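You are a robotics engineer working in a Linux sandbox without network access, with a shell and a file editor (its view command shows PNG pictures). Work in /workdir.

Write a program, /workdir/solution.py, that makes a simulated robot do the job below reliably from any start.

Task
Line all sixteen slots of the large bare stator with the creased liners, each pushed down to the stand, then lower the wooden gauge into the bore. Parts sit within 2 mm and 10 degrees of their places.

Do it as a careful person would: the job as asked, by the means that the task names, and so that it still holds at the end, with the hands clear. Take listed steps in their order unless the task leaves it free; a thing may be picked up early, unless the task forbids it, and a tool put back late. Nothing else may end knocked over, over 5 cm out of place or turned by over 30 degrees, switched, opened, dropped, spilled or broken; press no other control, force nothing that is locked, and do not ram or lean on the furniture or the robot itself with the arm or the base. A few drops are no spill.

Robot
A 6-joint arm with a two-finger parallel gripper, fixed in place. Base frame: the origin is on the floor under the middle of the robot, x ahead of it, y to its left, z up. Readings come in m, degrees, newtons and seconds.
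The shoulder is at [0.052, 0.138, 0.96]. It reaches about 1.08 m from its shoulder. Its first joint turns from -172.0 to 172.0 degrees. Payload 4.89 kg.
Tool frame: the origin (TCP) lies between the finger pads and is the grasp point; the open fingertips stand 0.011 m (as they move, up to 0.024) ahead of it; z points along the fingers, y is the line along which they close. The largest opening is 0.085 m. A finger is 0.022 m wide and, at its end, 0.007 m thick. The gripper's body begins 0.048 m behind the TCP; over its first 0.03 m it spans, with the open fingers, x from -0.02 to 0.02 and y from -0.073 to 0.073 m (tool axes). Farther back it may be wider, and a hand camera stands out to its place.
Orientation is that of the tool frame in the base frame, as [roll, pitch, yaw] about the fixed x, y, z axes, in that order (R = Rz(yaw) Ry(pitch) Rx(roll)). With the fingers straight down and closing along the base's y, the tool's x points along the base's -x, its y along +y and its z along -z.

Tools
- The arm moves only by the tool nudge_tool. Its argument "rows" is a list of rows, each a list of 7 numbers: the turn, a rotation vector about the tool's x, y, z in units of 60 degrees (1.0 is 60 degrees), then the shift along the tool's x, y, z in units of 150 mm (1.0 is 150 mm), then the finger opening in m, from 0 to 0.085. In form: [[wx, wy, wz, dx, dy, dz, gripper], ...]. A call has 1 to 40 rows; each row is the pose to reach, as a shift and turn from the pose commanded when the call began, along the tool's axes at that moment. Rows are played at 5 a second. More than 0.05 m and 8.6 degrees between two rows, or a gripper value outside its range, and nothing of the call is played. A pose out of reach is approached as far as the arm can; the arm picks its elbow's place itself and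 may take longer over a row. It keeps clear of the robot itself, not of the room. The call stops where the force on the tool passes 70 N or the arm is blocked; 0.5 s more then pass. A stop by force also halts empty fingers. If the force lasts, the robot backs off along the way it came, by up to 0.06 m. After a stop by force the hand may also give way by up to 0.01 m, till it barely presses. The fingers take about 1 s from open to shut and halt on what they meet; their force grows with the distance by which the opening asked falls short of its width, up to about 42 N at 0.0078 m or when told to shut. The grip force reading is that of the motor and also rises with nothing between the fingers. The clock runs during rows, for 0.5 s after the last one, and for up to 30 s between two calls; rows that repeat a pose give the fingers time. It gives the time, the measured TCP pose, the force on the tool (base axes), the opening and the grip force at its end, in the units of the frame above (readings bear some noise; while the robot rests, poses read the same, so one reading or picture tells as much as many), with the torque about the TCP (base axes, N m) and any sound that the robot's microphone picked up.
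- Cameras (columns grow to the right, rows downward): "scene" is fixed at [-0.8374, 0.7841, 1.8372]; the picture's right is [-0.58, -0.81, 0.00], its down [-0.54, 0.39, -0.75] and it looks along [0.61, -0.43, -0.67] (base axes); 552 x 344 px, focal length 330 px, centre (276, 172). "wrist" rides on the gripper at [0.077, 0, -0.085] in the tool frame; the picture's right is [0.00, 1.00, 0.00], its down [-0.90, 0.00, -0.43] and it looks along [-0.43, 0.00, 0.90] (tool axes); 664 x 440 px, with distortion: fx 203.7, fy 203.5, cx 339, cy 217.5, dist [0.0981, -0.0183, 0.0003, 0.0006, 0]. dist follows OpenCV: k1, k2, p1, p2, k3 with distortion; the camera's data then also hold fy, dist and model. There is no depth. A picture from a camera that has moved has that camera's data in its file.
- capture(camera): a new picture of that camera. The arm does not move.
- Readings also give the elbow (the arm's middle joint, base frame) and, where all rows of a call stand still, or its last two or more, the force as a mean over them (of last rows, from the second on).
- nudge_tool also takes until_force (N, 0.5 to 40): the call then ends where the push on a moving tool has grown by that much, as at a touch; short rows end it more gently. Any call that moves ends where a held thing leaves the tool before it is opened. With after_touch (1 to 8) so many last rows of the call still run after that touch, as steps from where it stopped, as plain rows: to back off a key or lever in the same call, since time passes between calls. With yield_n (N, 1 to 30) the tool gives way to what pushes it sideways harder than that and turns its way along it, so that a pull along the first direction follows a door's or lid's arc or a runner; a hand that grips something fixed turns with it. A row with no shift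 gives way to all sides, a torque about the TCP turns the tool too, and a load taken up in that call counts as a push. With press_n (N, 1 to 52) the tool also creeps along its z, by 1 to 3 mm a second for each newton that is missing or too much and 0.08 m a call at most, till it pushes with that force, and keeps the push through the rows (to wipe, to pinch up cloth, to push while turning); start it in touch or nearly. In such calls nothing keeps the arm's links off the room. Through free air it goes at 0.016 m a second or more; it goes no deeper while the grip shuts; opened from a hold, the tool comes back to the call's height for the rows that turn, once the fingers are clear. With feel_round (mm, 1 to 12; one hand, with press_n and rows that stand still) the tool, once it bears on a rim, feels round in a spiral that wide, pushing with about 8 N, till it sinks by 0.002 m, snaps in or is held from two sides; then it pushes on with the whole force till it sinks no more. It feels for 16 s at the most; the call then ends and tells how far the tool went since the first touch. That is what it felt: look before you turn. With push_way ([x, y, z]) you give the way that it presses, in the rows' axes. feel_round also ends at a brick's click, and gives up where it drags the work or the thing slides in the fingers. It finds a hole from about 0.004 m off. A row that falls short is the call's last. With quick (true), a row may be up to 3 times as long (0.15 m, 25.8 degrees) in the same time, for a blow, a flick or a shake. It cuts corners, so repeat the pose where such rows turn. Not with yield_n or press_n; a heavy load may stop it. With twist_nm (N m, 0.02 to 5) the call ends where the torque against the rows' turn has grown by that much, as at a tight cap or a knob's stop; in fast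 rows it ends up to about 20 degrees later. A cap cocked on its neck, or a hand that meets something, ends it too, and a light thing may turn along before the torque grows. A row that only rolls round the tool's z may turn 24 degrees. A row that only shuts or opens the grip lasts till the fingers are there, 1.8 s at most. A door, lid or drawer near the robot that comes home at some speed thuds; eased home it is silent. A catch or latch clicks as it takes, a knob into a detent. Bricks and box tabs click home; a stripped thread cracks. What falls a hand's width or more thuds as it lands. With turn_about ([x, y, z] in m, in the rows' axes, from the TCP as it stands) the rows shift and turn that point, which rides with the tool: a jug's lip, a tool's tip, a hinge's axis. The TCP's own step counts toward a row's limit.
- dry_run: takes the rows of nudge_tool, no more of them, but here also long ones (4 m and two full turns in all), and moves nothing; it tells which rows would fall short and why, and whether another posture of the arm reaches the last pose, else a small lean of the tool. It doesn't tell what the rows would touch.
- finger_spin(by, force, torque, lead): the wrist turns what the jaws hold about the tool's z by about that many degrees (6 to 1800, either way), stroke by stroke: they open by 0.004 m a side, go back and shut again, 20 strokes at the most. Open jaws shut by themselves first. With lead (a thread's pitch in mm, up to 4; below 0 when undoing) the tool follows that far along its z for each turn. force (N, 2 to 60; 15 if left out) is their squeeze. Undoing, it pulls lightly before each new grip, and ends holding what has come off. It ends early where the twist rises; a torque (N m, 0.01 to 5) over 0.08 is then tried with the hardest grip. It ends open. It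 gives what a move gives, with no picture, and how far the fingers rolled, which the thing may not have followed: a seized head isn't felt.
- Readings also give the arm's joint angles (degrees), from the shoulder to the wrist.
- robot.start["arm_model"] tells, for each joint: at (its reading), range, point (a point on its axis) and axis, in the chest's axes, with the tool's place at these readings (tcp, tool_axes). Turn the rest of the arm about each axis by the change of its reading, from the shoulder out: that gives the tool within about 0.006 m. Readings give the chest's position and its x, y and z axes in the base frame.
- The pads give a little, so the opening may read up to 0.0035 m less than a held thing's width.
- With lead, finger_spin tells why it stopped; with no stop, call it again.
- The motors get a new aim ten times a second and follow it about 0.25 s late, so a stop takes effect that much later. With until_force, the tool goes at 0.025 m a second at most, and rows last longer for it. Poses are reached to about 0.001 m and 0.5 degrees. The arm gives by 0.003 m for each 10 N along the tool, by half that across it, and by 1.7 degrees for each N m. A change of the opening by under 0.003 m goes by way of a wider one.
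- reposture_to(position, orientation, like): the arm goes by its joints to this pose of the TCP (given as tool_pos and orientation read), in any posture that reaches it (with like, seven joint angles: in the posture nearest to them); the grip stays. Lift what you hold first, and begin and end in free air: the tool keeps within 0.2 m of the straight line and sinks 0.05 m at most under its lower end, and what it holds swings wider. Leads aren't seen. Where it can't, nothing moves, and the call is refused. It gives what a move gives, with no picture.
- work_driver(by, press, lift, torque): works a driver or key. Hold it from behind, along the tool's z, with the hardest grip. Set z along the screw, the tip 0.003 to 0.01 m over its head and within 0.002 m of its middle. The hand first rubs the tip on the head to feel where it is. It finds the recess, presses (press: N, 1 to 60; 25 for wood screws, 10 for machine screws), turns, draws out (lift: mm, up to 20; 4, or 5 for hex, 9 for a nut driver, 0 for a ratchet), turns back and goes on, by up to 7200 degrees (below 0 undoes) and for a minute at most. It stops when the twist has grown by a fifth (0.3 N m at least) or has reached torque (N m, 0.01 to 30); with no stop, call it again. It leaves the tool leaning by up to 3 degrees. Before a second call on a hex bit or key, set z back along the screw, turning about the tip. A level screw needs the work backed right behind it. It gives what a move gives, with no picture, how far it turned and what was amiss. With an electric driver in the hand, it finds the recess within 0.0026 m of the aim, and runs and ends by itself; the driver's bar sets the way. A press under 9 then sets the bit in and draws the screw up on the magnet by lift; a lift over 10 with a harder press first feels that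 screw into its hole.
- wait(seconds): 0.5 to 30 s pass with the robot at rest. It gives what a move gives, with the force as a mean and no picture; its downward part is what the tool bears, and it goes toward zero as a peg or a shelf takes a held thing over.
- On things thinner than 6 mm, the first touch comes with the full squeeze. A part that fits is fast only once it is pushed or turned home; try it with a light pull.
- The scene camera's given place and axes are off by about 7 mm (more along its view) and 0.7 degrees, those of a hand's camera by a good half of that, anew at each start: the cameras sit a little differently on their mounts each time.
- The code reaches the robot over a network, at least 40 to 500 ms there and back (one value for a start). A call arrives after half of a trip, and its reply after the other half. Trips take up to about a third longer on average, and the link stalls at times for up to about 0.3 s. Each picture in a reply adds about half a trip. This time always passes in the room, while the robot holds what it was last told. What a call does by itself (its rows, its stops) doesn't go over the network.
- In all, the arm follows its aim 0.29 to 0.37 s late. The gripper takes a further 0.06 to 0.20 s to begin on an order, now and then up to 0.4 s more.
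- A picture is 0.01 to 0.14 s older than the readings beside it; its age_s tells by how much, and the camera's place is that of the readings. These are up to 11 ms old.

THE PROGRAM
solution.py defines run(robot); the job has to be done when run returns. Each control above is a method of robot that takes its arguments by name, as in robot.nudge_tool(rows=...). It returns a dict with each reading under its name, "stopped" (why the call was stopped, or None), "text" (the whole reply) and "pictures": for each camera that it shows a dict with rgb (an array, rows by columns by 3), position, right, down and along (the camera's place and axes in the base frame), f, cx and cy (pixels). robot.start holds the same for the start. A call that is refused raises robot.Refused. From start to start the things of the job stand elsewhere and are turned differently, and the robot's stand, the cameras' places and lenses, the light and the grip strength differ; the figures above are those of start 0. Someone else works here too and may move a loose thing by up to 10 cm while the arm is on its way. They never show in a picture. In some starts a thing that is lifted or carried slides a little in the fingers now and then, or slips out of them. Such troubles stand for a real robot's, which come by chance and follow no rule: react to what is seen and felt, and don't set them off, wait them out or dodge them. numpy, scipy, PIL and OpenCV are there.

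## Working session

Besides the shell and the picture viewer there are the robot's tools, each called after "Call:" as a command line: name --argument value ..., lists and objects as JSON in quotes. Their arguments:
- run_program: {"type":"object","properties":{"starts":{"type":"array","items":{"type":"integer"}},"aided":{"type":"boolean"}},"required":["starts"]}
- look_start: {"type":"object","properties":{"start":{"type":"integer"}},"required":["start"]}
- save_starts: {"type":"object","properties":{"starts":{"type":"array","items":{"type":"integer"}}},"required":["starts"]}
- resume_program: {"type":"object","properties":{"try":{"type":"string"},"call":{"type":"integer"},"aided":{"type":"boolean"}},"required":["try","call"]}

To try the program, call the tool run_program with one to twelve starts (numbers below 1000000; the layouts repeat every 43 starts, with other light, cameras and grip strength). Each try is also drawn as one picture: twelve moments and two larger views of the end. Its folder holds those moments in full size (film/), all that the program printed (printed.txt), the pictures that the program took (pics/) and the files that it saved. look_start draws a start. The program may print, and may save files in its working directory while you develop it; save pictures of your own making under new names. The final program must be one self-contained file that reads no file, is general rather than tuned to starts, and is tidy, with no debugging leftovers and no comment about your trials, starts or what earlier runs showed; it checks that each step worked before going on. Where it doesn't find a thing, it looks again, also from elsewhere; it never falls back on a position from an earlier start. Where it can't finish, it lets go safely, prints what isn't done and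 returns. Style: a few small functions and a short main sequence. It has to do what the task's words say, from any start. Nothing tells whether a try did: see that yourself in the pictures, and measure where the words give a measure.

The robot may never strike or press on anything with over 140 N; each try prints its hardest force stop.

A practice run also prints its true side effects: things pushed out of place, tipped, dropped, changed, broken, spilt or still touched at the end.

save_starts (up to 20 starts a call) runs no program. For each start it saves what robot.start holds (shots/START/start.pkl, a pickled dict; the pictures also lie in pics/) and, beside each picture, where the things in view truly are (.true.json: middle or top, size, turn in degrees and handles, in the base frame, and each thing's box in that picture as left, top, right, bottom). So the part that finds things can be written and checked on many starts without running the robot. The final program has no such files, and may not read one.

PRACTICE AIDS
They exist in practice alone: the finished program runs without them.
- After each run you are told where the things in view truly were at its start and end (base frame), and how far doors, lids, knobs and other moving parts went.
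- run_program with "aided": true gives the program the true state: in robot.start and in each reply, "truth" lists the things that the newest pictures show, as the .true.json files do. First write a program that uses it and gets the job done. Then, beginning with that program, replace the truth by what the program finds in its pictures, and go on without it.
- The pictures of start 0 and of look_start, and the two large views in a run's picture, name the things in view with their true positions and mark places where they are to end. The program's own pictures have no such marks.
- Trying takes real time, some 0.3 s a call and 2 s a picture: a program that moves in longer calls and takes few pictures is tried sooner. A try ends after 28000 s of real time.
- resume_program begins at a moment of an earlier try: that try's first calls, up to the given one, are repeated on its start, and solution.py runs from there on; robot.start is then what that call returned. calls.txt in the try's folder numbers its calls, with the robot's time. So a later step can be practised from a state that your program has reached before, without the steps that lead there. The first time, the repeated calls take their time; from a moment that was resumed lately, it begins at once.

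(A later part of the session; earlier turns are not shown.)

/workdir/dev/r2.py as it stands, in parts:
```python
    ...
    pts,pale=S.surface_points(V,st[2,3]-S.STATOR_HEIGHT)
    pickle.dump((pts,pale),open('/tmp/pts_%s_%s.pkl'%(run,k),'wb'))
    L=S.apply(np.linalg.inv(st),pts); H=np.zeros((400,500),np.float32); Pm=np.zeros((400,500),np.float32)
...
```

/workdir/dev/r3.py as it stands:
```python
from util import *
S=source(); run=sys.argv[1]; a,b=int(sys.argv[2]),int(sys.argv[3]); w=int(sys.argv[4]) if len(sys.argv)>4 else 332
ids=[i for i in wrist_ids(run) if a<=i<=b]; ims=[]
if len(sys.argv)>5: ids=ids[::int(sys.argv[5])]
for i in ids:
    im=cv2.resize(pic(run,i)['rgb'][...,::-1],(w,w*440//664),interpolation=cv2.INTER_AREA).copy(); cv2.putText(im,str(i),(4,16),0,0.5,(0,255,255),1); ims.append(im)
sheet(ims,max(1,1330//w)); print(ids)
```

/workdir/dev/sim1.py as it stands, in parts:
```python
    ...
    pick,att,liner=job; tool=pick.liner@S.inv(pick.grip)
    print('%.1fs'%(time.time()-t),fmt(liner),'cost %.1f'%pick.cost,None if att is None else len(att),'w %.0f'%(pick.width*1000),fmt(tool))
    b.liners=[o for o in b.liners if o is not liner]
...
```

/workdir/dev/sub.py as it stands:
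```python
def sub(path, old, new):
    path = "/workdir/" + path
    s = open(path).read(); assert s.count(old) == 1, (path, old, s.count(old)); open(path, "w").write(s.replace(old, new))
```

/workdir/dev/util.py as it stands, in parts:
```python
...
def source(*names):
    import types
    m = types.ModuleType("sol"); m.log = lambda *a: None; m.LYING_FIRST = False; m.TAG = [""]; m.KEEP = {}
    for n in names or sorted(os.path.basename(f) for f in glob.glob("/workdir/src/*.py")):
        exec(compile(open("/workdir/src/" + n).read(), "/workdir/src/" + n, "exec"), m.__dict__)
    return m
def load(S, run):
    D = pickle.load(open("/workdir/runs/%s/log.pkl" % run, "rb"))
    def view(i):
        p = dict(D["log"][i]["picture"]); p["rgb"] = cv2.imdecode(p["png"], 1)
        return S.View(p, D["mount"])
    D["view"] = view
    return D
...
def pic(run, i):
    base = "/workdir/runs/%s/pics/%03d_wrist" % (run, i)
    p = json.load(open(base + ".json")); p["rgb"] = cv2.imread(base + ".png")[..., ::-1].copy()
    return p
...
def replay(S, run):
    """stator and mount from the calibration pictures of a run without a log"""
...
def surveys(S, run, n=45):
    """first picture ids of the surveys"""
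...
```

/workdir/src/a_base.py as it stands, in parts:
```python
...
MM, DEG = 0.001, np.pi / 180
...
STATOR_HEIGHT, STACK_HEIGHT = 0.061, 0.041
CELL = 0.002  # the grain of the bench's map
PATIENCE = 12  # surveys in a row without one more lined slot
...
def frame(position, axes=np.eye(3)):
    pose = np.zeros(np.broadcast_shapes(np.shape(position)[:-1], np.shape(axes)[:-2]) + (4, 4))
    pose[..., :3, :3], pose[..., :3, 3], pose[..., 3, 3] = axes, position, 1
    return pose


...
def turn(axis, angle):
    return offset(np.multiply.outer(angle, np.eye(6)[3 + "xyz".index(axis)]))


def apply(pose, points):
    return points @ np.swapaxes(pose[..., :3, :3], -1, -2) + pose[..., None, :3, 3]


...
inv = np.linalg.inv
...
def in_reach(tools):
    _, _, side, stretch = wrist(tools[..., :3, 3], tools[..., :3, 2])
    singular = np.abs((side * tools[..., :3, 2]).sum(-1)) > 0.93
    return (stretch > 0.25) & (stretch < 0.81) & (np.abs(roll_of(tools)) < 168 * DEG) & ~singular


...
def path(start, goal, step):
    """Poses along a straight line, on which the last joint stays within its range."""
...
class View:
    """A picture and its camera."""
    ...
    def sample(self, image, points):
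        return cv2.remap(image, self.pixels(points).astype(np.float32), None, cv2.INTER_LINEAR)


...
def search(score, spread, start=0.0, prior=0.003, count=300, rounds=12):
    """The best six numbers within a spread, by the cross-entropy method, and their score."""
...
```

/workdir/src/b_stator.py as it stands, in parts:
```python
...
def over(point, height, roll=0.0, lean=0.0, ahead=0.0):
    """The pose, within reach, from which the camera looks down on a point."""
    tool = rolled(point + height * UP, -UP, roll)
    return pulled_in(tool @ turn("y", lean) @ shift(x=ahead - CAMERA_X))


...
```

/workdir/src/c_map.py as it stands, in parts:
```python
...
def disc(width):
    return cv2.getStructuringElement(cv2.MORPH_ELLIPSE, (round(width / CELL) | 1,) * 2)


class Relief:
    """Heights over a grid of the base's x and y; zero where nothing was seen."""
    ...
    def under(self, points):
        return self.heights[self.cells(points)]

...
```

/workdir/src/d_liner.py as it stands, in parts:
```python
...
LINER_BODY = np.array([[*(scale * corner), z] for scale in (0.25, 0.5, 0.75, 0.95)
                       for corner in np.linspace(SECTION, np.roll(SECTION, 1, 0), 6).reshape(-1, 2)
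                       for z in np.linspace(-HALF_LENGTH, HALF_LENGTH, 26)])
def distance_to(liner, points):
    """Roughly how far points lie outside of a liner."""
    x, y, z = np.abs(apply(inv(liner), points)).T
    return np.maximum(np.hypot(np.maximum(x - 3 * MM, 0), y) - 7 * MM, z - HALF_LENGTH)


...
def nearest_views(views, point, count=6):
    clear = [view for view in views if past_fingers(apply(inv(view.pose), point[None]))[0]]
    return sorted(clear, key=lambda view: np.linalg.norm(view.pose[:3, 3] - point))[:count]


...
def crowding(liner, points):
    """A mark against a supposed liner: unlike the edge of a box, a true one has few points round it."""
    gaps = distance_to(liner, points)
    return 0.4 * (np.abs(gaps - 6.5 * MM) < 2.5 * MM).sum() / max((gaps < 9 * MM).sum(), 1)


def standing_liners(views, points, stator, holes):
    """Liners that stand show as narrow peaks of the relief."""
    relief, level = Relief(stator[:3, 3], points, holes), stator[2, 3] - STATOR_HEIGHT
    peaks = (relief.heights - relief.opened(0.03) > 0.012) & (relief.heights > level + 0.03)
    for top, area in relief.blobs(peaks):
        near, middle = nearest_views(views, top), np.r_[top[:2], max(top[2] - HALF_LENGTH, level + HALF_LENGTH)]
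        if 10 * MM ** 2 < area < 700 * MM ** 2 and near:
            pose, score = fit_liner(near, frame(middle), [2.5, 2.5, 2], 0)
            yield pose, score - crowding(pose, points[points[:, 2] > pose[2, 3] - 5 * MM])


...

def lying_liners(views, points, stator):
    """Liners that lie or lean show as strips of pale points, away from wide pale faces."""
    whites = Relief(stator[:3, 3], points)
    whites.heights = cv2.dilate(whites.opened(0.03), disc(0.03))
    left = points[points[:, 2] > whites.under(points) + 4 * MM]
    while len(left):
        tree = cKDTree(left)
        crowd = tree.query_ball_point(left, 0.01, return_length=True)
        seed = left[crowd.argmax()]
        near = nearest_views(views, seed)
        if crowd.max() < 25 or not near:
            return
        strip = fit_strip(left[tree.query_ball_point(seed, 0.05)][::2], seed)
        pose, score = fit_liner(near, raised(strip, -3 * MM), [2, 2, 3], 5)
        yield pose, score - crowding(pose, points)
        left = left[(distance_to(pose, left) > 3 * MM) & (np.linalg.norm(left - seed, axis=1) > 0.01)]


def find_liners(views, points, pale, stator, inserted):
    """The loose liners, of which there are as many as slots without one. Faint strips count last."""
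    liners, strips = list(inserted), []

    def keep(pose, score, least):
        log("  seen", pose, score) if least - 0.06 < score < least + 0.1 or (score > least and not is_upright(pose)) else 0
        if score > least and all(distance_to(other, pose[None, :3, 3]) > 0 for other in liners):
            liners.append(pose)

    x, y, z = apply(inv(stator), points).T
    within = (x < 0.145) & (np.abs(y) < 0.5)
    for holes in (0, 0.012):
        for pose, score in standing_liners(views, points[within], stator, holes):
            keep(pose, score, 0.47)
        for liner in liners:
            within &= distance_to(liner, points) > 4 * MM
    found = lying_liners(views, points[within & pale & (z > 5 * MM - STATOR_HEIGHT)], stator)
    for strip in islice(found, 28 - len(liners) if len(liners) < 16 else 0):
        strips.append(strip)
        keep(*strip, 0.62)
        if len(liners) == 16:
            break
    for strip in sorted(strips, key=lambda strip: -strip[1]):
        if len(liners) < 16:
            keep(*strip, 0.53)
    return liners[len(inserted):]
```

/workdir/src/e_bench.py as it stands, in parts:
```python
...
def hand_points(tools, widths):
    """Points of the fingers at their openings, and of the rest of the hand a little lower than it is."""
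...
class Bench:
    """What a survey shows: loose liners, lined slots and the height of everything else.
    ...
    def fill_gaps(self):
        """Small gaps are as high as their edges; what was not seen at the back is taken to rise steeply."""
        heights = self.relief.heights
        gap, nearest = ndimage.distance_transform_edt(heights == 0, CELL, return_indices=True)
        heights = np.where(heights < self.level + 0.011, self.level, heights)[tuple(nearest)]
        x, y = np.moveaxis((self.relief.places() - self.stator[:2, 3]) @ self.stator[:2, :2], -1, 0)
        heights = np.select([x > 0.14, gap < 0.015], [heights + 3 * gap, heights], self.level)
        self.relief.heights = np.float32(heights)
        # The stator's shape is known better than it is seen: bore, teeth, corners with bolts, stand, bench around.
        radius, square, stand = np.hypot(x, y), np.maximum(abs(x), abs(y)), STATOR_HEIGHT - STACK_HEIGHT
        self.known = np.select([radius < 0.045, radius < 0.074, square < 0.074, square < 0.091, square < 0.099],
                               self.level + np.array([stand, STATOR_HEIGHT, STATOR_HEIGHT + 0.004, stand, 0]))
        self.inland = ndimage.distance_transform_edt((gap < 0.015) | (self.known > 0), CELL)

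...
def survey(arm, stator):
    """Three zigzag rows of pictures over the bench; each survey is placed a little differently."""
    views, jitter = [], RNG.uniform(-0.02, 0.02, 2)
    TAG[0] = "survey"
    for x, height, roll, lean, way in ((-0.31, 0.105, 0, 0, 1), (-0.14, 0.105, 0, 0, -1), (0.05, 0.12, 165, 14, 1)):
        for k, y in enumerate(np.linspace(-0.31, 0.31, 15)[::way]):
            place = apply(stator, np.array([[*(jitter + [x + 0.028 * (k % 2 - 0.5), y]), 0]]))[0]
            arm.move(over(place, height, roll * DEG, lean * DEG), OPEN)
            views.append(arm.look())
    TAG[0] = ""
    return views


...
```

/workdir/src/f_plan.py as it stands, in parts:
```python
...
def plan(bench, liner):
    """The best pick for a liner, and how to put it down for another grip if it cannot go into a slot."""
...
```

View /tmp/a.png

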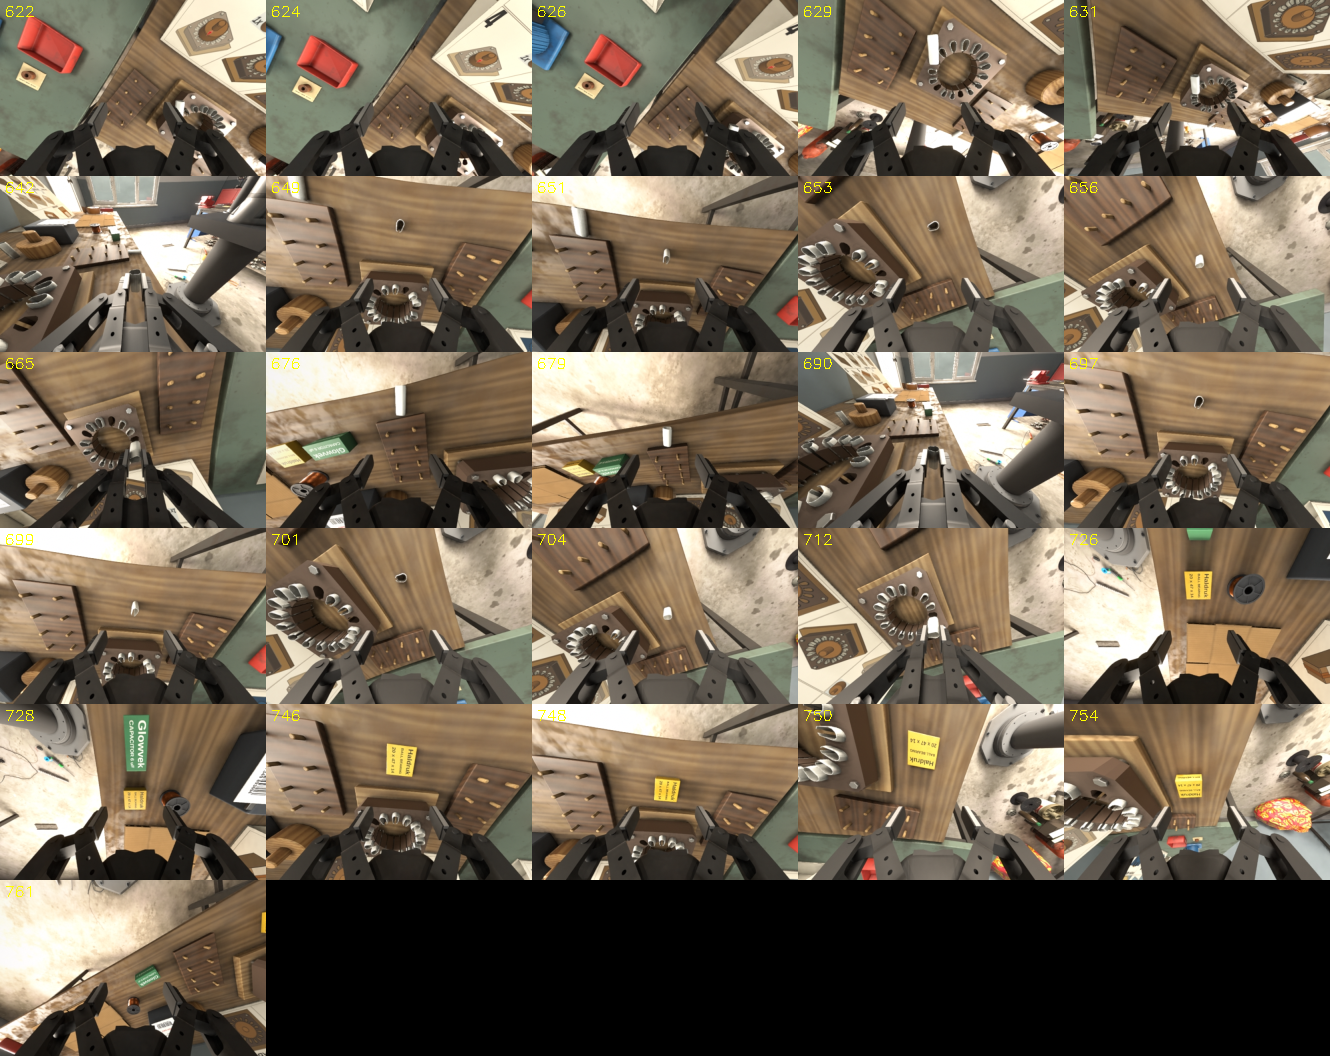

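```bash
cd /workdir/dev; cat > r4.py <<'E'
from util import *
S=source()
def colour(views,pose):
    body=S.apply(pose,S.LINER_BODY[::7]*[0.8,0.8,0.85])
    c=np.median(np.concatenate([v.sample(v.rgb,body[None])[0] for v in views]),0); return c
for a in sys.argv[1:]:
    run,k=a.split(':'); st,mount,ids=replay(S,run); V=[S.View(pic(run,i),mount) for i in surveys(S,run)[int(k)]]
    pts,pale=pickle.load(open('/tmp/pts_%s_%s.pkl'%(run,k),'rb'))
    x,y,z=S.apply(np.linalg.inv(st),pts).T; print(a)
    for holes in (0,0.012):
        for pose,score in S.standing_liners(V,pts[(x>0.11)&(np.abs(y)<0.5)],st,holes):
            print('  U',holes,(np.linalg.inv(st)@pose)[:3,3]*1000,'%.2f'%score,colour(S.nearest_views(V,pose[:3,3]),pose))
    if k=='1':
        import itertools
        for pose,score in itertools.islice(S.lying_liners(V,pts[pale&(x<0.145)&(np.abs(y)<0.5)&(z>-0.056)&(np.maximum(abs(x),abs(y))>0.1)],st),8):
            d=S.distance_to(pose,pts)<0.001
            print('  L',(np.linalg.inv(st)@pose)[:3,3]*1000,'%.2f'%score,colour(S.nearest_views(V,pose[:3,3]),pose),'pale %.2f of %d'%(pale[d].mean(),d.sum()))
E
timeout 280 python3 r4.py 034_start228:0 034_start228:1 > /tmp/o1 & timeout 280 python3 r4.py 034_start230:0 034_start230:1 > /tmp/o2; wait; cat /tmp/o1 /tmp/o2
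```

```text
034_start228:0
  U 0 [ 117.62 -189.85  -36.97] 0.17 [170. 126.  80.]
  U 0 [ 153.5  -247.33  -34.76] 0.66 [144. 134. 116.]
  U 0 [176.91  69.13 -31.09] 0.02 [254. 244. 215.]
  U 0 [184.28  32.61 -19.42] 0.13 [112.  90.  69.]
  U 0 [184.45   6.45 -12.14] 0.05 [102.  86.  68.]
  U 0.012 [ 116.96 -188.09  -36.67] 0.18 [175. 131.  83.]
  U 0.012 [ 153.56 -247.33  -34.86] 0.66 [144. 134. 116.]
034_start228:1
  U 0 [ 114.07 -417.88   -6.27] 0.15 [159. 156. 151.]
  U 0 [ 153.42 -247.52  -34.69] 0.63 [120. 112.  97.]
  U 0 [167.27 102.98 -37.65] 0.05 [204. 177. 134.]
  U 0.012 [ 118.48 -410.38  -10.26] 0.16 [153. 151. 146.]
  U 0.012 [ 153.35 -247.45  -34.46] 0.63 [120. 112.  97.]
  L [-224.27 -176.7   -54.13] 0.77 [255. 255. 251.] pale 0.85 of 812
  L [ -68.83 -448.88  -27.31] 0.34 [111. 107. 102.] pale 0.46 of 467
  L [ 104.06 -408.     11.12] 0.11 [177.  174.  167.5] pale 0.95 of 223
  L [  74.8  -421.23   12.65] 0.20 [175. 171. 164.] pale 0.93 of 184
  L [-156.18 -441.05  -48.6 ] 0.18 [251. 238. 150.] pale 0.24 of 333
  L [-158.39 -463.17  -42.19] 0.42 [255. 244. 156.] pale 0.66 of 153
  L [ 115.86 -334.72   11.89] 0.26 [124. 125. 123.] pale 0.20 of 382
  L [ -66.45 -437.43  -24.21] 0.37 [130. 122. 114.] pale 0.37 of 558
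034_start230:0
  U 0 [166.41 206.35 -36.97] 0.27 [243. 234. 211.]
  U 0 [169.16 158.42 -36.79] -0.02 [213. 184. 143.]
  U 0 [165.74 115.12 -33.7 ] 0.21 [197. 172. 139.]
  U 0 [163.46  12.31 -35.84] -0.07 [244. 232. 214.]
  U 0 [ 112.67 -194.56  -36.68] 0.14 [220. 162.  99.]
  U 0 [ 154.85 -250.52  -35.03] 0.64 [153. 138. 119.]
  U 0.012 [166.24 206.3  -36.68] 0.27 [244. 234. 211.]
  U 0.012 [ 112.65 -195.19  -36.47] 0.15 [220. 162.  99.]
  U 0.012 [ 154.82 -250.54  -34.96] 0.64 [153. 139. 119.]
034_start230:1
  U 0 [178.8  205.33 -25.31] 0.14 [252. 245. 223.]
  U 0 [ 154.87 -250.7   -35.2 ] 0.64 [143.5 129.  110. ]
  U 0 [ 115.   -423.13  -10.77] 0.10 [148. 149. 148.]
  U 0.012 [174.08  96.9  -36.72] 0.13 [235. 206. 160.]
  U 0.012 [ 154.96 -250.78  -35.41] 0.64 [144. 129. 110.]
  L [-159.32 -468.3   -46.6 ] 0.45 [239. 235. 171.] pale 0.66 of 331
  L [-161.46 -444.95  -49.37] 0.29 [240. 235. 163.] pale 0.31 of 216
  L [ -69.43 -435.4   -22.74] 0.48 [100.  99.  99.] pale 0.40 of 193
```

```bash
cd /workdir/dev; cat > r5.py <<'E'
from util import *
import re
S=source()
def colour(views,pose):
    body=S.apply(pose,S.LINER_BODY[::7]*[0.8,0.8,0.85])
    return np.median(np.concatenate([v.sample(v.rgb,body[None])[0] for v in views]),0)
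for d in sorted(glob.glob('/workdir/runs/0[23]*')):
    if not os.path.exists(d+'/log.pkl') or os.path.getsize(d+'/log.pkl')>350e6: continue
    L=open(d+'/log.txt').read().split('\n'); jobs=[]
    for n,l in enumerate(L):
        w=l.split()
        if len(w)>3 and w[2]=='job':
            m=re.search(r'<\[([^\]]*)\] z\[([^\]]*)\] x\[([^\]]*)\]>',l); p,z,x=[np.array(g.split(),float) for g in m.groups()]
            if abs(z[2])<0.99:
                nxt=' '.join(L[n+1:n+4]); c=re.search(r'closer (\S+)',nxt); 
                jobs.append((int(w[1][1:]),S.frame(p/1000,np.c_[x,np.cross(z,x),z]),c.group(1) if c else '-', 'pick' in nxt))
    if not jobs: continue
    try: D=load(S,d.split('/')[-1]); D['mount']
    except Exception as e: continue
    out=[]
    for p,pose,sc,picked in jobs[:6]:
        idx=[i for i,l in enumerate(D['log'][:p]) if l['tag']=='survey'][-45:]
        if len(idx)<45: continue
        V=[D['view'](i) for i in idx]; c=colour(S.nearest_views(V,pose[:3,3]),pose)
        out.append('%.2f(%d,%s%s)'%(c.min()/c.max(),c.max(),sc,'' if picked else '!'))
    print(d.split('/')[-1],' '.join(out),flush=True); del D
E
timeout 400 python3 r5.py
```

```text
020_start46 0.88(188,0.746)
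020_start51 0.98(187,0.771) 0.97(224,0.131!) 0.97(227,0.784) 0.97(146,0.670) 0.98(220,0.754) 0.70(122,0.799)
020_start65 0.96(215,0.727) 0.97(205,0.752)
020_start77 0.90(203,0.689) 0.93(244,0.761) 0.93(242,0.784) 0.94(254,0.772!) 0.92(253,0.689)
025_start45 1.00(254,0.700) 0.99(255,0.733) 0.94(151,0.760) 0.95(212,0.769) 0.96(253,0.718) 0.93(191,0.702)
025_start47 0.96(231,0.835) 0.94(195,0.804) 0.95(212,0.810)
026_start50 0.89(199,0.772) 0.62(139,0.679)
026_start69 0.83(167,0.807) 0.88(180,0.828) 0.85(125,0.829) 0.84(132,0.803)
026_start88 0.95(164,0.647) 0.95(154,0.686) 0.95(156,0.678) 0.95(147,0.654) 0.95(152,0.559) 0.95(147,0.565)
031_start104 0.91(228,0.741) 0.91(222,0.755) 0.91(217,0.727) 0.62(111,0.729) 0.91(206,0.748) 0.93(211,0.690)
031_start106 0.90(218,0.732) 0.92(212,0.750) 0.62(120,0.717)
031_start108 0.93(181,0.720) 0.92(164,0.780)
031_start120 0.89(217,0.780) 0.87(141,0.718)
031_start121 0.98(251,0.803) 0.68(132,0.795) 1.00(255,0.796)
031_start94 0.96(213,0.726) 0.96(230,0.728) 0.96(186,0.715) 0.96(218,0.725!) 0.96(218,0.728) 0.69(129,0.736)
031_start97 0.92(238,0.784) 0.92(227,0.771) 0.62(126,0.796)
031_start98 0.91(255,0.777) 0.90(254,0.790)
032_start104 0.92(197,0.732) 0.93(204,0.662) 0.93(206,0.711) 0.94(189,0.720) 0.93(211,0.752) 0.91(220,0.720)
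032_start121 0.99(255,0.787) 0.96(246,0.806) 0.70(141,0.785)
032_start131 0.98(200,0.783) 0.99(227,0.761) 0.64(129,0.816) 0.98(206,0.774)
032_start155 0.99(250,0.747) 0.98(200,0.774) 0.99(182,0.775) 0.98(206,0.757)
033_start186 0.96(252,0.735)
033_start189 0.97(195,0.774) 0.73(93,0.788)
033_start209 0.90(209,0.788)
033_start211 0.96(196,0.719)
```

```bash
cd /workdir/dev; cp -r ../src src_034; python3 - <<'E'
from sub import sub
sub("src/d_liner.py", '''def standing_liners(''', '''def tint(views, liner):
    """Another mark against a supposed liner: a true one is white or grey."""
    body = apply(liner, 0.8 * LINER_BODY[None, ::7])
    colour = np.median(np.hstack([view.sample(view.rgb, body) for view in views])[0], 0) + 1
    return 2 * max(0, 0.82 - colour.min() / colour.max())


def standing_liners(''')
sub("src/d_liner.py", "yield pose, score - crowding(pose, points)\n", "yield pose, score - crowding(pose, points) - tint(near, pose)\n")
sub("src/d_liner.py", '''    x, y, z = apply(inv(stator), points).T
    within = (x < 0.145) & (np.abs(y) < 0.5)
''', '''    within = np.abs(apply(inv(stator), points)[:, :2]).max(1) < 0.5
''')
sub("src/d_liner.py", '''    found = lying_liners(views, points[within & pale & (z > 5 * MM - STATOR_HEIGHT)], stator)
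''', '''    found = lying_liners(views, without_backdrop(points[within & pale], stator), stator)
''')
sub("src/d_liner.py", '''def lying_liners(''', '''def without_backdrop(points, stator):
    """The points above the bench, but for those at the foot of whatever rises at its back."""
    x, _, z = apply(inv(stator), points).T
    backdrop = Relief(stator[:3, 3], points[(x > BACK) & (z > 0.022 - STATOR_HEIGHT)])
    backdrop.heights = cv2.dilate(backdrop.heights, disc(0.05))
    return points[(z > 5 * MM - STATOR_HEIGHT) & ((x < BACK) | (backdrop.under(points) == 0))]


def lying_liners(''')
sub("src/a_base.py", "CELL = 0.002", "BACK = 0.143  # farther behind the stator's middle, things may rise out of the camera's sight\nCELL = 0.002")
sub("src/e_bench.py", "[x > 0.14, gap < 0.015]", "[x > BACK, gap < 0.015]")
sub("src/e_bench.py", '''    """Three zigzag rows''', '''    """Four zigzag rows''')
sub("src/e_bench.py", '''    for x, height, roll, lean, way in ((-0.31, 0.105, 0, 0, 1), (-0.14, 0.105, 0, 0, -1), (0.05, 0.12, 165, 14, 1)):
''', '''    for x, height, roll, lean, way in ((-0.31, 0.105, 0, 0, 1), (-0.14, 0.105, 0, 0, -1),
                                       (0.05, 0.12, 165, 14, 1), (0.13, 0.14, 165, 28, -1)):
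''')
E
cat > r6.py <<'E'
from util import *
S=source()
for xy,a in (((0.818,0.195),0),((0.334,0.752),45),((0.52,0.76),45),((0.84,-0.2),0),((0.58,-0.47),0),((0.34,0.61),45)):
    st=S.frame(np.r_[xy,0.801])@S.turn('z',np.radians(a)); print(xy)
    for x,h,roll,lean in ((0.05,0.12,165,14),(0.13,0.14,165,28)):
        out=[]
        for y in (-0.31,0,0.31):
            t=S.over(S.apply(st,np.array([[x+0.034,y,0]]))[0],h,np.radians(roll),np.radians(lean))
            cam=(np.linalg.inv(st)@t@[0.077,0,-0.085,1])[:3]; P=S.apply(np.linalg.inv(st),S.hand_points(t[None],0.085)[0])
            gap=(0.145+(P[:,2]+0.061)/np.tan(np.radians(65))-P[:,0]).min()
            out.append('cam %s low %.0f leaf %.0f %s'%((cam*1000).round(),P[:,2].min()*1000,gap*1000,S.in_reach(t)))
        print('   ',' | '.join(out))
E
timeout 100 python3 r6.py
cat > r7.py <<'E'
from util import *
S=source(); S.log=lambda *a: print('     ',a[0],(np.linalg.inv(st)@a[1])[:3,3].round(3)*1000,'U' if abs(a[1][2,2])>0.99 else 'L','%.2f'%a[2]) if a[0]=='  seen' else 0
for a in sys.argv[1:]:
    run,k=a.split(':'); st,mount,ids=replay(S,run); V=[S.View(pic(run,i),mount) for i in surveys(S,run)[int(k)]]
    f='/tmp/pts_%s_%s.pkl'%(run,k)
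    S.surface_points=lambda *a: pickle.load(open(f,'rb'))
    t=time.time(); b=S.Bench(V,st); print(a,len(b.liners),'+',(~b.empty).sum(),'%.0fs'%(time.time()-t),flush=True)
    for l in b.liners:
        p=(np.linalg.inv(st)@l)[:3,3]
        if p[0]>0.12:
            j=S.plan(b,l); print('   far',p*1000,None if j is None else ('cost %.1f'%j[0].cost,j[1] is None,(j[0].liner@np.linalg.inv(j[0].grip))[:3,2],j[0].opening))
E
timeout 280 python3 r7.py 034_start228:0 034_start228:1 > /tmp/o1 2>&1 & timeout 280 python3 r7.py 034_start230:0 034_start230:1 > /tmp/o2 2>&1; wait; cat /tmp/o1 /tmp/o2
```

```text
(0.818, 0.195)
    cam [  63. -309.  202.] low 88 leaf 172 True | cam [ 65.  -7. 202.] low 88 leaf 165 True | cam [ 68. 297. 202.] low 88 leaf 151 True
    cam [ 124. -310.  215.] low 89 leaf 109 True | cam [126. -13. 215.] low 89 leaf 90 True | cam [132. 286. 215.] low 89 leaf 69 True
(0.334, 0.752)
    cam [  64. -313.  202.] low 88 leaf 170 True | cam [ 66. -10. 202.] low 88 leaf 162 True | cam [ 58. 286. 202.] low 88 leaf 151 True
    cam [ 124. -316.  215.] low 89 leaf 101 True | cam [129. -19. 215.] low 89 leaf 80 True | cam [111. 265. 215.] low 89 leaf 84 True
(0.52, 0.76)
    cam [  63. -310.  202.] low 88 leaf 172 True | cam [ 65.  -7. 202.] low 88 leaf 165 True | cam [ 15. 269. 202.] low 88 leaf 205 True
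    cam [ 124. -311.  215.] low 89 leaf 107 True | cam [126. -13. 215.] low 89 leaf 90 True | cam [ 55. 249. 215.] low 89 leaf 147 True
(0.84, -0.2)
    cam [  65. -302.  202.] low 88 leaf 164 True | cam [ 64.   2. 202.] low 88 leaf 170 True | cam [ 64. 305. 202.] low 88 leaf 167 True
    cam [ 127. -296.  215.] low 89 leaf 88 True | cam [124.   3. 215.] low 89 leaf 105 True | cam [125. 301. 215.] low 89 leaf 96 True
(0.58, -0.47)
    cam [  69. -295.  202.] low 88 leaf 141 True | cam [ 67.  11. 202.] low 88 leaf 157 True | cam [ 64. 314. 202.] low 88 leaf 168 True
    cam [ 134. -284.  215.] low 89 leaf 63 True | cam [129.  19. 215.] low 89 leaf 78 True | cam [125. 316. 215.] low 89 leaf 100 True
(0.34, 0.61)
    cam [  63. -309.  202.] low 88 leaf 172 True | cam [ 65.  -8. 202.] low 88 leaf 164 True | cam [ 69. 296. 202.] low 88 leaf 143 True
    cam [ 124. -310.  215.] low 89 leaf 109 True | cam [127. -15. 215.] low 89 leaf 86 True | cam [134. 284. 215.] low 89 leaf 63 True
034_start228:0 16 + 0 45s
   far [ 153.53 -247.32  -34.79] ('cost 1.1', True, array([ 0.2 , -0.07, -0.98]), np.float64(0.027500000000000004))
        seen [16. 70.  7.] L 0.78
        seen [-224. -177.  -54.] L 0.77
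034_start228:1 3 + 13 35s
   far [ 153.43 -247.51  -34.7 ] ('cost 1.2', True, array([ 0.21, -0.02, -0.98]), np.float64(0.02733822076767415))
034_start230:0 16 + 0 41s
   far [ 154.79 -250.5   -34.88] ('cost 0.2', True, array([ 0.,  0., -1.]), np.float64(0.0275))
034_start230:1 1 + 15 29s
   far [ 154.89 -250.72  -35.24] ('cost 0.2', True, array([ 0.,  0., -1.]), np.float64(0.02733822076767415))
```

```bash
cd /workdir/dev; python3 - <<'E'
from sub import sub
sub("src/e_bench.py", "(0.13, 0.14, 165, 28, -1)", "(0.11, 0.14, 165, 28, -1)")
E
cd ..; python3 dev/final.py; python3 -c "import solution"; df -h /workdir | tail -1
```

```text
1405 lines; long: []
129 functions; longest: [(25, 'shoved'), (24, 'match'), (24, 'in_hand'), (24, 'find_liners'), (23, 'move'), (22, 'plan_push'), (20, 'rake'), (20, 'calibrate'), (20, '__init__'), (19, 'put_down'), (18, 'set_gauge'), (18, 'push_home')]
unused globals set()
/dev/vda        252G   13G   69G  16% /
```

Call:
run_program --starts '[271,273,238,257,234,239,245]'

```text
start 271: the program ran to its end; ended at 917 s after 575 calls; force stops 0; side effects: none; picture: runs/035_start271/film.png
truly, at the start (base frame, m): creased slot liner middle [0.599, 0.44, 0.765], turned -90.0 degrees; creased slot liner middle [0.619, 0.102, 0.765], turned 153.0 degrees; creased slot liner middle [0.691, 0.234, 0.765], turned -56.0 degrees; creased slot liner middle [0.634, 0.256, 0.765], turned -157.0 degrees; creased slot liner middle [0.647, 0.17, 0.765], turned -154.0 degrees; creased slot liner middle [0.788, 0.317, 0.765], turned 12.0 degrees; creased slot liner middle [0.583, 0.147, 0.765], turned 19.0 degrees; creased slot liner middle [0.602, 0.211, 0.765], turned 163.0 degrees; creased slot liner middle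 [0.707, -0.109, 0.765], turned 133.0 degrees; creased slot liner middle [0.624, 0.291, 0.765], turned 54.0 degrees; creased slot liner middle [0.971, -0.052, 0.765], turned -110.0 degrees; creased slot liner middle [0.588, -0.028, 0.765], turned 89.0 degrees; creased slot liner middle [0.629, -0.059, 0.765], turned -24.0 degrees; creased slot liner middle [0.696, 0.157, 0.765], turned 171.0 degrees; creased slot liner middle [0.656, 0.046, 0.779], turned -138.0 degrees; creased slot liner middle [0.705, -0.053, 0.765], turned 81.0 degrees
truly, at the end (base frame, m): creased slot liner middle [0.839, 0.248, 0.785], turned 67.0 degrees; creased slot liner middle [0.766, 0.174, 0.785], turned -157.0 degrees; creased slot liner middle [0.87, 0.217, 0.785], turned 23.0 degrees; creased slot liner middle [0.796, 0.248, 0.785], turned 113.0 degrees; creased slot liner middle [0.818, 0.139, 0.785], turned -91.0 degrees; creased slot liner middle [0.858, 0.235, 0.785], turned 45.0 degrees; creased slot liner middle [0.762, 0.195, 0.785], turned 179.0 degrees; creased slot liner middle [0.778, 0.235, 0.785], turned 134.0 degrees; creased slot liner middle [0.874, 0.195, 0.785], turned 0.0 degrees; creased slot liner middle [0.818, 0.252, 0.785], turned 90.0 degrees; creased slot liner middle [0.87, 0.174, 0.785], turned -23.0 degrees; creased slot liner middle [0.766, 0.217, 0.785], turned 157.0 degrees; creased slot liner middle [0.778, 0.155, 0.785], turned -135.0 degrees; creased slot liner middle [0.858, 0.155, 0.785], turned -45.0 degrees; creased slot liner middle [0.796, 0.143, 0.785], turned -111.0 degrees; creased slot liner middle [0.84, 0.143, 0.785], turned -67.0 degrees
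All sixteen slots are lined and the gauge is in the bore.

start 273: the program ran to its end; ended at 3287 s after 2338 calls; force stops 0; side effects: ln liner8 on the floor; picture: runs/035_start273/film.png
truly, at the start (base frame, m): creased slot liner middle [0.174, 0.919, 0.765], turned -38.0 degrees; creased slot liner middle [0.158, 0.768, 0.779], turned -104.0 degrees; creased slot liner middle [0.238, 0.689, 0.765], turned -43.0 degrees; creased slot liner middle [0.214, 0.802, 0.765], turned -122.0 degrees; creased slot liner middle [0.148, 0.936, 0.765], turned -134.0 degrees; creased slot liner middle [0.035, 0.777, 0.779], turned -77.0 degrees; creased slot liner middle [0.18, 0.639, 0.765], turned 31.0 degrees; creased slot liner middle [0.146, 0.72, 0.765], turned -161.0 degrees; creased slot liner middle [0.185, 0.74, 0.765], turned 151.0 degrees; creased slot liner middle [0.381, 0.579, 0.765], turned -152.0 degrees; creased slot liner middle [0.621, 0.684, 0.765], turned -104.0 degrees; creased slot liner middle [0.464, 0.639, 0.765], turned -166.0 degrees; creased slot liner middle [0.253, 0.594, 0.765], turned -135.0 degrees; creased slot liner middle [0.223, 0.559, 0.765], turned -29.0 degrees; creased slot liner middle [0.27, 0.532, 0.765], turned 19.0 degrees; creased slot liner middle [0.176, 0.698, 0.765], turned 133.0 degrees
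truly, at the end (base frame, m): creased slot liner middle [0.335, 0.808, 0.785], turned 89.0 degrees; creased slot liner middle [0.356, 0.804, 0.785], turned 67.0 degrees; creased slot liner middle [0.278, 0.752, 0.785], turned 180.0 degrees; creased slot liner middle [0.294, 0.792, 0.785], turned 135.0 degrees; creased slot liner middle [0.313, 0.804, 0.785], turned 114.0 degrees; creased slot liner middle [0.295, 0.712, 0.785], turned -135.0 degrees; creased slot liner middle [0.356, 0.7, 0.785], turned -68.0 degrees; creased slot liner middle [0.282, 0.773, 0.785], turned 158.0 degrees; creased slot liner middle [0.391, 0.752, 0.785], turned 1.0 degrees; creased slot liner middle [0.374, 0.792, 0.785], turned 45.0 degrees; creased slot liner middle [0.387, 0.773, 0.785], turned 22.0 degrees; creased slot liner middle [0.313, 0.7, 0.785], turned -111.0 degrees; creased slot liner middle [0.387, 0.73, 0.785], turned -23.0 degrees; creased slot liner middle [0.375, 0.712, 0.785], turned -47.0 degrees; creased slot liner middle [0.282, 0.73, 0.785], turned -158.0 degrees; wooden bore gauge middle [0.525, 0.674, 0.777], turned 135.0 degrees
Looking again: something slipped out of the fingers.
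Looking again: something slipped out of the fingers.
Looking again: a liner is no longer where it was.
Looking again: 1 of the slots could not be lined.
Looking again: 1 of the slots could not be lined.
Looking again: 1 of the slots could not be lined.
Looking again: 1 of the slots could not be lined.
Looking again: 1 of the slots could not be lined.
Looking again: 1 of the slots could not be lined.
Looking again: 1 of the slots could not be lined.
Looking again: 1 of the slots could not be lined.
Looking again: 1 of the slots could not be lined.
Looking again: 1 of the slots could not be lined.
Looking again: 1 of the slots could not be lined.
Not done: the slots are not all lined and the gauge is not in the bore (1 of the slots could not be lined).

start 238: the program ran to its end; ended at 985 s after 588 calls; force stops 0; side effects: none; picture: runs/035_start238/film.png
truly, at the start (base frame, m): creased slot liner middle [0.195, 0.648, 0.765], turned 103.0 degrees; creased slot liner middle [0.235, 0.714, 0.765], turned -160.0 degrees; creased slot liner middle [0.283, 0.45, 0.765], turned 26.0 degrees; creased slot liner middle [0.414, 0.536, 0.765], turned -116.0 degrees; creased slot liner middle [0.345, 0.516, 0.765], turned 11.0 degrees; creased slot liner middle [0.262, 0.532, 0.779], turned 173.0 degrees; creased slot liner middle [0.425, 0.449, 0.765], turned 58.0 degrees; creased slot liner middle [0.375, 0.786, 0.765], turned 165.0 degrees; creased slot liner middle [0.599, 0.699, 0.765], turned 159.0 degrees; creased slot liner middle [0.672, 0.457, 0.765], turned -66.0 degrees; creased slot liner middle [0.346, 0.46, 0.765], turned 4.0 degrees; creased slot liner middle [0.758, 0.551, 0.765], turned -151.0 degrees; creased slot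 liner middle [0.586, 0.452, 0.765], turned 110.0 degrees; creased slot liner middle [0.759, 0.589, 0.765], turned -38.0 degrees; creased slot liner middle [0.529, 0.528, 0.765], turned -87.0 degrees; creased slot liner middle [0.52, 0.441, 0.765], turned 37.0 degrees
truly, at the end (base frame, m): creased slot liner middle [0.415, 0.708, 0.785], turned 135.0 degrees; creased slot liner middle [0.433, 0.72, 0.785], turned 112.0 degrees; creased slot liner middle [0.403, 0.646, 0.785], turned -158.0 degrees; creased slot liner middle [0.477, 0.616, 0.785], turned -68.0 degrees; creased slot liner middle [0.403, 0.69, 0.785], turned 157.0 degrees; creased slot liner middle [0.399, 0.668, 0.785], turned 179.0 degrees; creased slot liner middle [0.434, 0.616, 0.785], turned -113.0 degrees; creased slot liner middle [0.456, 0.724, 0.785], turned 90.0 degrees; creased slot liner middle [0.477, 0.72, 0.785], turned 67.0 degrees; creased slot liner middle [0.511, 0.668, 0.785], turned -1.0 degrees; creased slot liner middle [0.415, 0.628, 0.785], turned -135.0 degrees; creased slot liner middle [0.495, 0.708, 0.785], turned 45.0 degrees; creased slot liner middle [0.495, 0.628, 0.785], turned -45.0 degrees; creased slot liner middle [0.507, 0.69, 0.785], turned 23.0 degrees; creased slot liner middle [0.507, 0.646, 0.785], turned -22.0 degrees; creased slot liner middle [0.455, 0.611, 0.785], turned -89.0 degrees
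All sixteen slots are lined and the gauge is in the bore.

start 257: the program ran to its end; ended at 1431 s after 768 calls; force stops 0; side effects: none; picture: runs/035_start257/film.png
truly, at the start (base frame, m): creased slot liner middle [0.301, 0.657, 0.765], turned -123.0 degrees; creased slot liner middle [0.264, 0.633, 0.765], turned -29.0 degrees; creased slot liner middle [0.289, 0.692, 0.765], turned -94.0 degrees; creased slot liner middle [0.322, 0.893, 0.765], turned 126.0 degrees; creased slot liner middle [0.309, 0.855, 0.765], turned 128.0 degrees; creased slot liner middle [0.163, 0.682, 0.765], turned 102.0 degrees; creased slot liner middle [0.239, 0.929, 0.765], turned 125.0 degrees; creased slot liner middle [0.199, 0.911, 0.746], turned 167.0 degrees; creased slot liner middle [0.337, 0.509, 0.765], turned -160.0 degrees; creased slot liner middle [0.316, 0.585, 0.765], turned 40.0 degrees; creased slot liner middle [0.414, 0.506, 0.779], turned 11.0 degrees; creased slot liner middle [0.337, 0.618, 0.765], turned 174.0 degrees; creased slot liner middle [0.632, 0.608, 0.765], turned 77.0 degrees; creased slot liner middle [0.573, 0.601, 0.765], turned -118.0 degrees; creased slot liner middle [0.568, 0.483, 0.765], turned -98.0 degrees; creased slot liner middle [0.548, 0.781, 0.765], turned -29.0 degrees
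truly, at the end (base frame, m): creased slot liner middle [0.353, 0.773, 0.785], turned 157.0 degrees; creased slot liner middle [0.353, 0.73, 0.785], turned -159.0 degrees; creased slot liner middle [0.365, 0.792, 0.785], turned 137.0 degrees; creased slot liner middle [0.384, 0.804, 0.785], turned 112.0 degrees; creased slot liner middle [0.427, 0.804, 0.785], turned 68.0 degrees; creased slot liner middle [0.349, 0.752, 0.785], turned -180.0 degrees; creased slot liner middle [0.405, 0.808, 0.785], turned 89.0 degrees; creased slot liner middle [0.365, 0.712, 0.785], turned -134.0 degrees; creased slot liner middle [0.405, 0.695, 0.785], turned -90.0 degrees; creased slot liner middle [0.384, 0.699, 0.785], turned -110.0 degrees; creased slot liner middle [0.427, 0.7, 0.785], turned -67.0 degrees; creased slot liner middle [0.445, 0.712, 0.785], turned -45.0 degrees; creased slot liner middle [0.445, 0.792, 0.785], turned 45.0 degrees; creased slot liner middle [0.461, 0.752, 0.785], turned 0.0 degrees; creased slot liner middle [0.457, 0.73, 0.785], turned -22.0 degrees; creased slot liner middle [0.457, 0.773, 0.785], turned 22.0 degrees
Looking again: a liner had to be pushed into the open.
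All sixteen slots are lined and the gauge is in the bore.

start 234: the program ran to its end; ended at 1245 s after 732 calls; force stops 0; side effects: none; picture: runs/035_start234/film.png
truly, at the start (base frame, m): creased slot liner middle [0.837, 0.456, 0.765], turned 64.0 degrees; creased slot liner middle [0.588, 0.383, 0.765], turned 9.0 degrees; creased slot liner middle [0.876, 0.361, 0.765], turned 91.0 degrees; creased slot liner middle [0.598, 0.26, 0.765], turned 91.0 degrees; creased slot liner middle [0.579, 0.487, 0.765], turned -107.0 degrees; creased slot liner middle [0.632, 0.261, 0.765], turned 180.0 degrees; creased slot liner middle [0.907, 0.409, 0.765], turned -42.0 degrees; creased slot liner middle [0.643, 0.344, 0.765], turned -117.0 degrees; creased slot liner middle [0.75, 0.122, 0.765], turned -108.0 degrees; creased slot liner middle [0.587, 0.075, 0.765], turned 15.0 degrees; creased slot liner middle [0.826, 0.066, 0.765], turned -152.0 degrees; creased slot liner middle [0.827, 0.027, 0.765], turned -79.0 degrees; creased slot liner middle [0.606, 0.32, 0.765], turned 55.0 degrees; creased slot liner middle [0.749, 0.078, 0.779], turned 41.0 degrees; creased slot liner middle [0.744, -0.061, 0.765], turned -65.0 degrees; creased slot liner middle [0.934, 0.208, 0.765], turned -178.0 degrees
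truly, at the end (base frame, m): creased slot liner middle [0.84, 0.297, 0.785], turned 67.0 degrees; creased slot liner middle [0.818, 0.301, 0.785], turned 90.0 degrees; creased slot liner middle [0.87, 0.267, 0.785], turned 23.0 degrees; creased slot liner middle [0.761, 0.245, 0.785], turned -180.0 degrees; creased slot liner middle [0.796, 0.193, 0.785], turned -113.0 degrees; creased slot liner middle [0.766, 0.267, 0.785], turned 158.0 degrees; creased slot liner middle [0.858, 0.285, 0.785], turned 43.0 degrees; creased slot liner middle [0.796, 0.297, 0.785], turned 111.0 degrees; creased slot liner middle [0.839, 0.193, 0.785], turned -67.0 degrees; creased slot liner middle [0.766, 0.223, 0.785], turned -158.0 degrees; creased slot liner middle [0.87, 0.223, 0.785], turned -24.0 degrees; creased slot liner middle [0.858, 0.205, 0.785], turned -45.0 degrees; creased slot liner middle [0.778, 0.285, 0.785], turned 135.0 degrees; creased slot liner middle [0.778, 0.205, 0.785], turned -135.0 degrees; creased slot liner middle [0.818, 0.188, 0.785], turned -89.0 degrees; creased slot liner middle [0.875, 0.245, 0.785], turned 0.0 degrees
Looking again: 1 of the slots could not be lined.
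All sixteen slots are lined and the gauge is in the bore.

start 239: the program ran to its end; ended at 992 s after 578 calls; force stops 0; side effects: none; picture: runs/035_start239/film.png
truly, at the start (base frame, m): creased slot liner middle [0.611, 0.01, 0.765], turned -12.0 degrees; creased slot liner middle [0.693, -0.279, 0.765], turned 107.0 degrees; creased slot liner middle [0.622, -0.236, 0.765], turned -150.0 degrees; creased slot liner middle [0.864, -0.069, 0.765], turned -163.0 degrees; creased slot liner middle [0.625, -0.276, 0.765], turned 89.0 degrees; creased slot liner middle [0.636, -0.145, 0.765], turned 128.0 degrees; creased slot liner middle [0.68, 0.054, 0.765], turned 0.0 degrees; creased slot liner middle [0.823, 0.009, 0.765], turned -51.0 degrees; creased slot liner middle [0.87, -0.468, 0.765], turned 122.0 degrees; creased slot liner middle [0.699, -0.458, 0.765], turned -87.0 degrees; creased slot liner middle [0.775, -0.488, 0.765], turned -77.0 degrees; creased slot liner middle [0.595, -0.498, 0.765], turned -25.0 degrees; creased slot liner middle [0.681, -0.235, 0.765], turned -130.0 degrees; creased slot liner middle [0.677, -0.165, 0.765], turned -40.0 degrees; creased slot liner middle [0.782, -0.344, 0.779], turned -118.0 degrees; creased slot liner middle [0.597, -0.413, 0.779], turned 35.0 degrees
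truly, at the end (base frame, m): creased slot liner middle [0.778, -0.165, 0.785], turned 136.0 degrees; creased slot liner middle [0.766, -0.226, 0.785], turned -158.0 degrees; creased slot liner middle [0.766, -0.183, 0.785], turned 156.0 degrees; creased slot liner middle [0.87, -0.183, 0.785], turned 23.0 degrees; creased slot liner middle [0.762, -0.205, 0.785], turned 179.0 degrees; creased slot liner middle [0.818, -0.148, 0.785], turned 89.0 degrees; creased slot liner middle [0.796, -0.152, 0.785], turned 112.0 degrees; creased slot liner middle [0.874, -0.205, 0.785], turned 0.0 degrees; creased slot liner middle [0.858, -0.245, 0.785], turned -44.0 degrees; creased slot liner middle [0.818, -0.261, 0.785], turned -90.0 degrees; creased slot liner middle [0.84, -0.257, 0.785], turned -69.0 degrees; creased slot liner middle [0.778, -0.245, 0.785], turned -135.0 degrees; creased slot liner middle [0.858, -0.165, 0.785], turned 45.0 degrees; creased slot liner middle [0.84, -0.152, 0.785], turned 68.0 degrees; creased slot liner middle [0.871, -0.226, 0.785], turned -22.0 degrees; creased slot liner middle [0.796, -0.257, 0.785], turned -112.0 degrees
All sixteen slots are lined and the gauge is in the bore.

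start 245: the program ran to its end; ended at 991 s after 598 calls; force stops 0; side effects: none; picture: runs/035_start245/film.png
truly, at the start (base frame, m): creased slot liner middle [0.136, 0.58, 0.765], turned -57.0 degrees; creased slot liner middle [0.059, 0.904, 0.765], turned 18.0 degrees; creased slot liner middle [0.108, 0.836, 0.779], turned 76.0 degrees; creased slot liner middle [0.24, 0.899, 0.765], turned 12.0 degrees; creased slot liner middle [0.01, 0.784, 0.779], turned -8.0 degrees; creased slot liner middle [0.37, 0.691, 0.765], turned 61.0 degrees; creased slot liner middle [0.193, 0.554, 0.765], turned -71.0 degrees; creased slot liner middle [0.248, 0.59, 0.765], turned -22.0 degrees; creased slot liner middle [0.423, 0.595, 0.765], turned 176.0 degrees; creased slot liner middle [0.39, 0.643, 0.765], turned 48.0 degrees; creased slot liner middle [0.175, 0.592, 0.765], turned 130.0 degrees; creased slot liner middle [0.377, 0.565, 0.779], turned 76.0 degrees; creased slot liner middle [0.268, 0.489, 0.779], turned 42.0 degrees; creased slot liner middle [0.244, 0.433, 0.765], turned 177.0 degrees; wooden bore gauge middle [0.468, 0.675, 0.777], turned -133.0 degrees; liner rack middle [0.062, 0.812, 0.755], turned -45.0 degrees
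truly, at the end (base frame, m): creased slot liner middle [0.224, 0.712, 0.785], turned -135.0 degrees; creased slot liner middle [0.212, 0.773, 0.785], turned 157.0 degrees; creased slot liner middle [0.242, 0.804, 0.785], turned 113.0 degrees; creased slot liner middle [0.224, 0.791, 0.785], turned 136.0 degrees; creased slot liner middle [0.264, 0.808, 0.785], turned 88.0 degrees; creased slot liner middle [0.207, 0.751, 0.785], turned 180.0 degrees; creased slot liner middle [0.285, 0.804, 0.785], turned 68.0 degrees; creased slot liner middle [0.304, 0.792, 0.785], turned 45.0 degrees; creased slot liner middle [0.242, 0.699, 0.785], turned -113.0 degrees; creased slot liner middle [0.304, 0.712, 0.785], turned -46.0 degrees; creased slot liner middle [0.32, 0.752, 0.785], turned 0.0 degrees; creased slot liner middle [0.316, 0.773, 0.785], turned 24.0 degrees; creased slot liner middle [0.212, 0.73, 0.785], turned -157.0 degrees; creased slot liner middle [0.316, 0.73, 0.785], turned -22.0 degrees; creased slot liner middle [0.264, 0.695, 0.785], turned -90.0 degrees; creased slot liner middle [0.285, 0.699, 0.785], turned -68.0 degrees
All sixteen slots are lined and the gauge is in the bore.
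```

```bash
cd /workdir/dev; cat > r1.py <<'E'
from util import *
S=source()
for run in sys.argv[1:]:
    st,mount,ids=replay(S,run); sv=surveys(S,run,60); print(run,st[:3,3],[(s[0],s[-1]) for s in sv])
E
timeout 300 python3 r1.py 035_start273 035_start234; head -c 600 ../runs/035_start273/printed.txt
```

```text
035_start273 [0.33 0.75 0.8 ] [(31, 168), (297, 421), (504, 626), (916, 1036), (1042, 1162), (1167, 1288), (1293, 1413), (1419, 1539), (1543, 1663), (1668, 1788), (1794, 1913), (1918, 2037), (2043, 2162), (2168, 2287), (2293, 2412)]
035_start234 [0.82 0.24 0.8 ] [(31, 167), (600, 722)]
Looking again: something slipped out of the fingers.
Looking again: something slipped out of the fingers.
Looking again: a liner is no longer where it was.
Looking again: 1 of the slots could not be lined.
Looking again: 1 of the slots could not be lined.
Looking again: 1 of the slots could not be lined.
Looking again: 1 of the slots could not be lined.
Looking again: 1 of the slots could not be lined.
Looking again: 1 of the slots could not be lined.
Looking again: 1 of the slots could not be lined.
Looking again: 1 of the slots could not be lined.
Looking again: 1 of the slots could not be l
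```

```bash
cd /workdir/dev; timeout 100 python3 r3.py 035_start273 262 297 266; cp /tmp/a.png /tmp/a1.png; timeout 100 python3 r3.py 035_start273 422 504 266; cp /tmp/a.png /tmp/a2.png;  timeout 100 python3 r3.py 035_start273 880 916 266; python3 -c "
import cv2,numpy as np
cv2.imwrite('/tmp/a.png',np.vstack([cv2.imread('/tmp/%s.png'%n) for n in ('a1','a2','a')]))"; sed -n '/^2[6-9][0-9] /p' ../runs/035_start273/calls.txt | tr '\n' ';' | sed 's/ s nudge_tool//g'; echo; sed -n '/^4[5-9][0-9] /p' ../runs/035_start273/calls.txt | tr '\n' ';' | sed 's/ s nudge_tool//g'
```

```text
[269, 281, 284, 297]
[425, 427, 437, 450, 453, 464, 469, 485, 488, 504]
[882, 884, 886, 889, 898, 909, 911, 916]
260 425.0;261 425.2 s capture;262 426.9;263 427.1 s capture;264 428.8;265 429.1 s capture;266 430.7;267 431.0 s capture;268 432.7;269 432.9 s capture;270 434.6;271 434.9 s capture;272 436.4;273 436.8 s capture;274 438.4;275 438.7 s capture;276 440.3;277 440.6 s capture;278 442.2;279 442.5 s capture;280 444.4;281 444.7 s capture;282 446.3;283 446.6 s capture;284 448.2;285 448.5 s capture;286 450.1;287 450.4 s capture;288 452.4;289 452.7 s capture;290 454.5;291 454.9 s capture;292 456.3;293 456.6 s capture;294 458.2;295 458.5 s capture;296 460.1;297 460.4 s capture;298 462.0;299 462.4 s capture;
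450 711.2;451 712.6;452 714.1;453 715.8;454 717.5;455 720.5;456 720.9 s capture;457 722.5;458 722.8 s capture;459 724.4;460 724.7 s capture;461 726.4;462 726.6 s capture;463 728.2;464 728.5 s capture;465 730.1;466 730.4 s capture;467 732.0;468 732.2 s capture;469 733.9;470 734.2 s capture;471 735.8;472 736.1 s capture;473 737.7;474 738.0 s capture;475 739.6;476 739.9 s capture;477 741.6;478 741.9 s capture;479 743.5;480 743.8 s capture;481 745.4;482 745.7 s capture;483 747.3;484 747.6 s capture;485 749.6;486 750.0 s capture;487 751.5;488 751.8 s capture;489 753.2;490 753.5 s capture;491 755.1;492 755.4 s capture;493 757.0;494 757.3 s capture;495 759.0;496 759.3 s capture;497 760.9;498 761.2 s capture;499 762.8;
```

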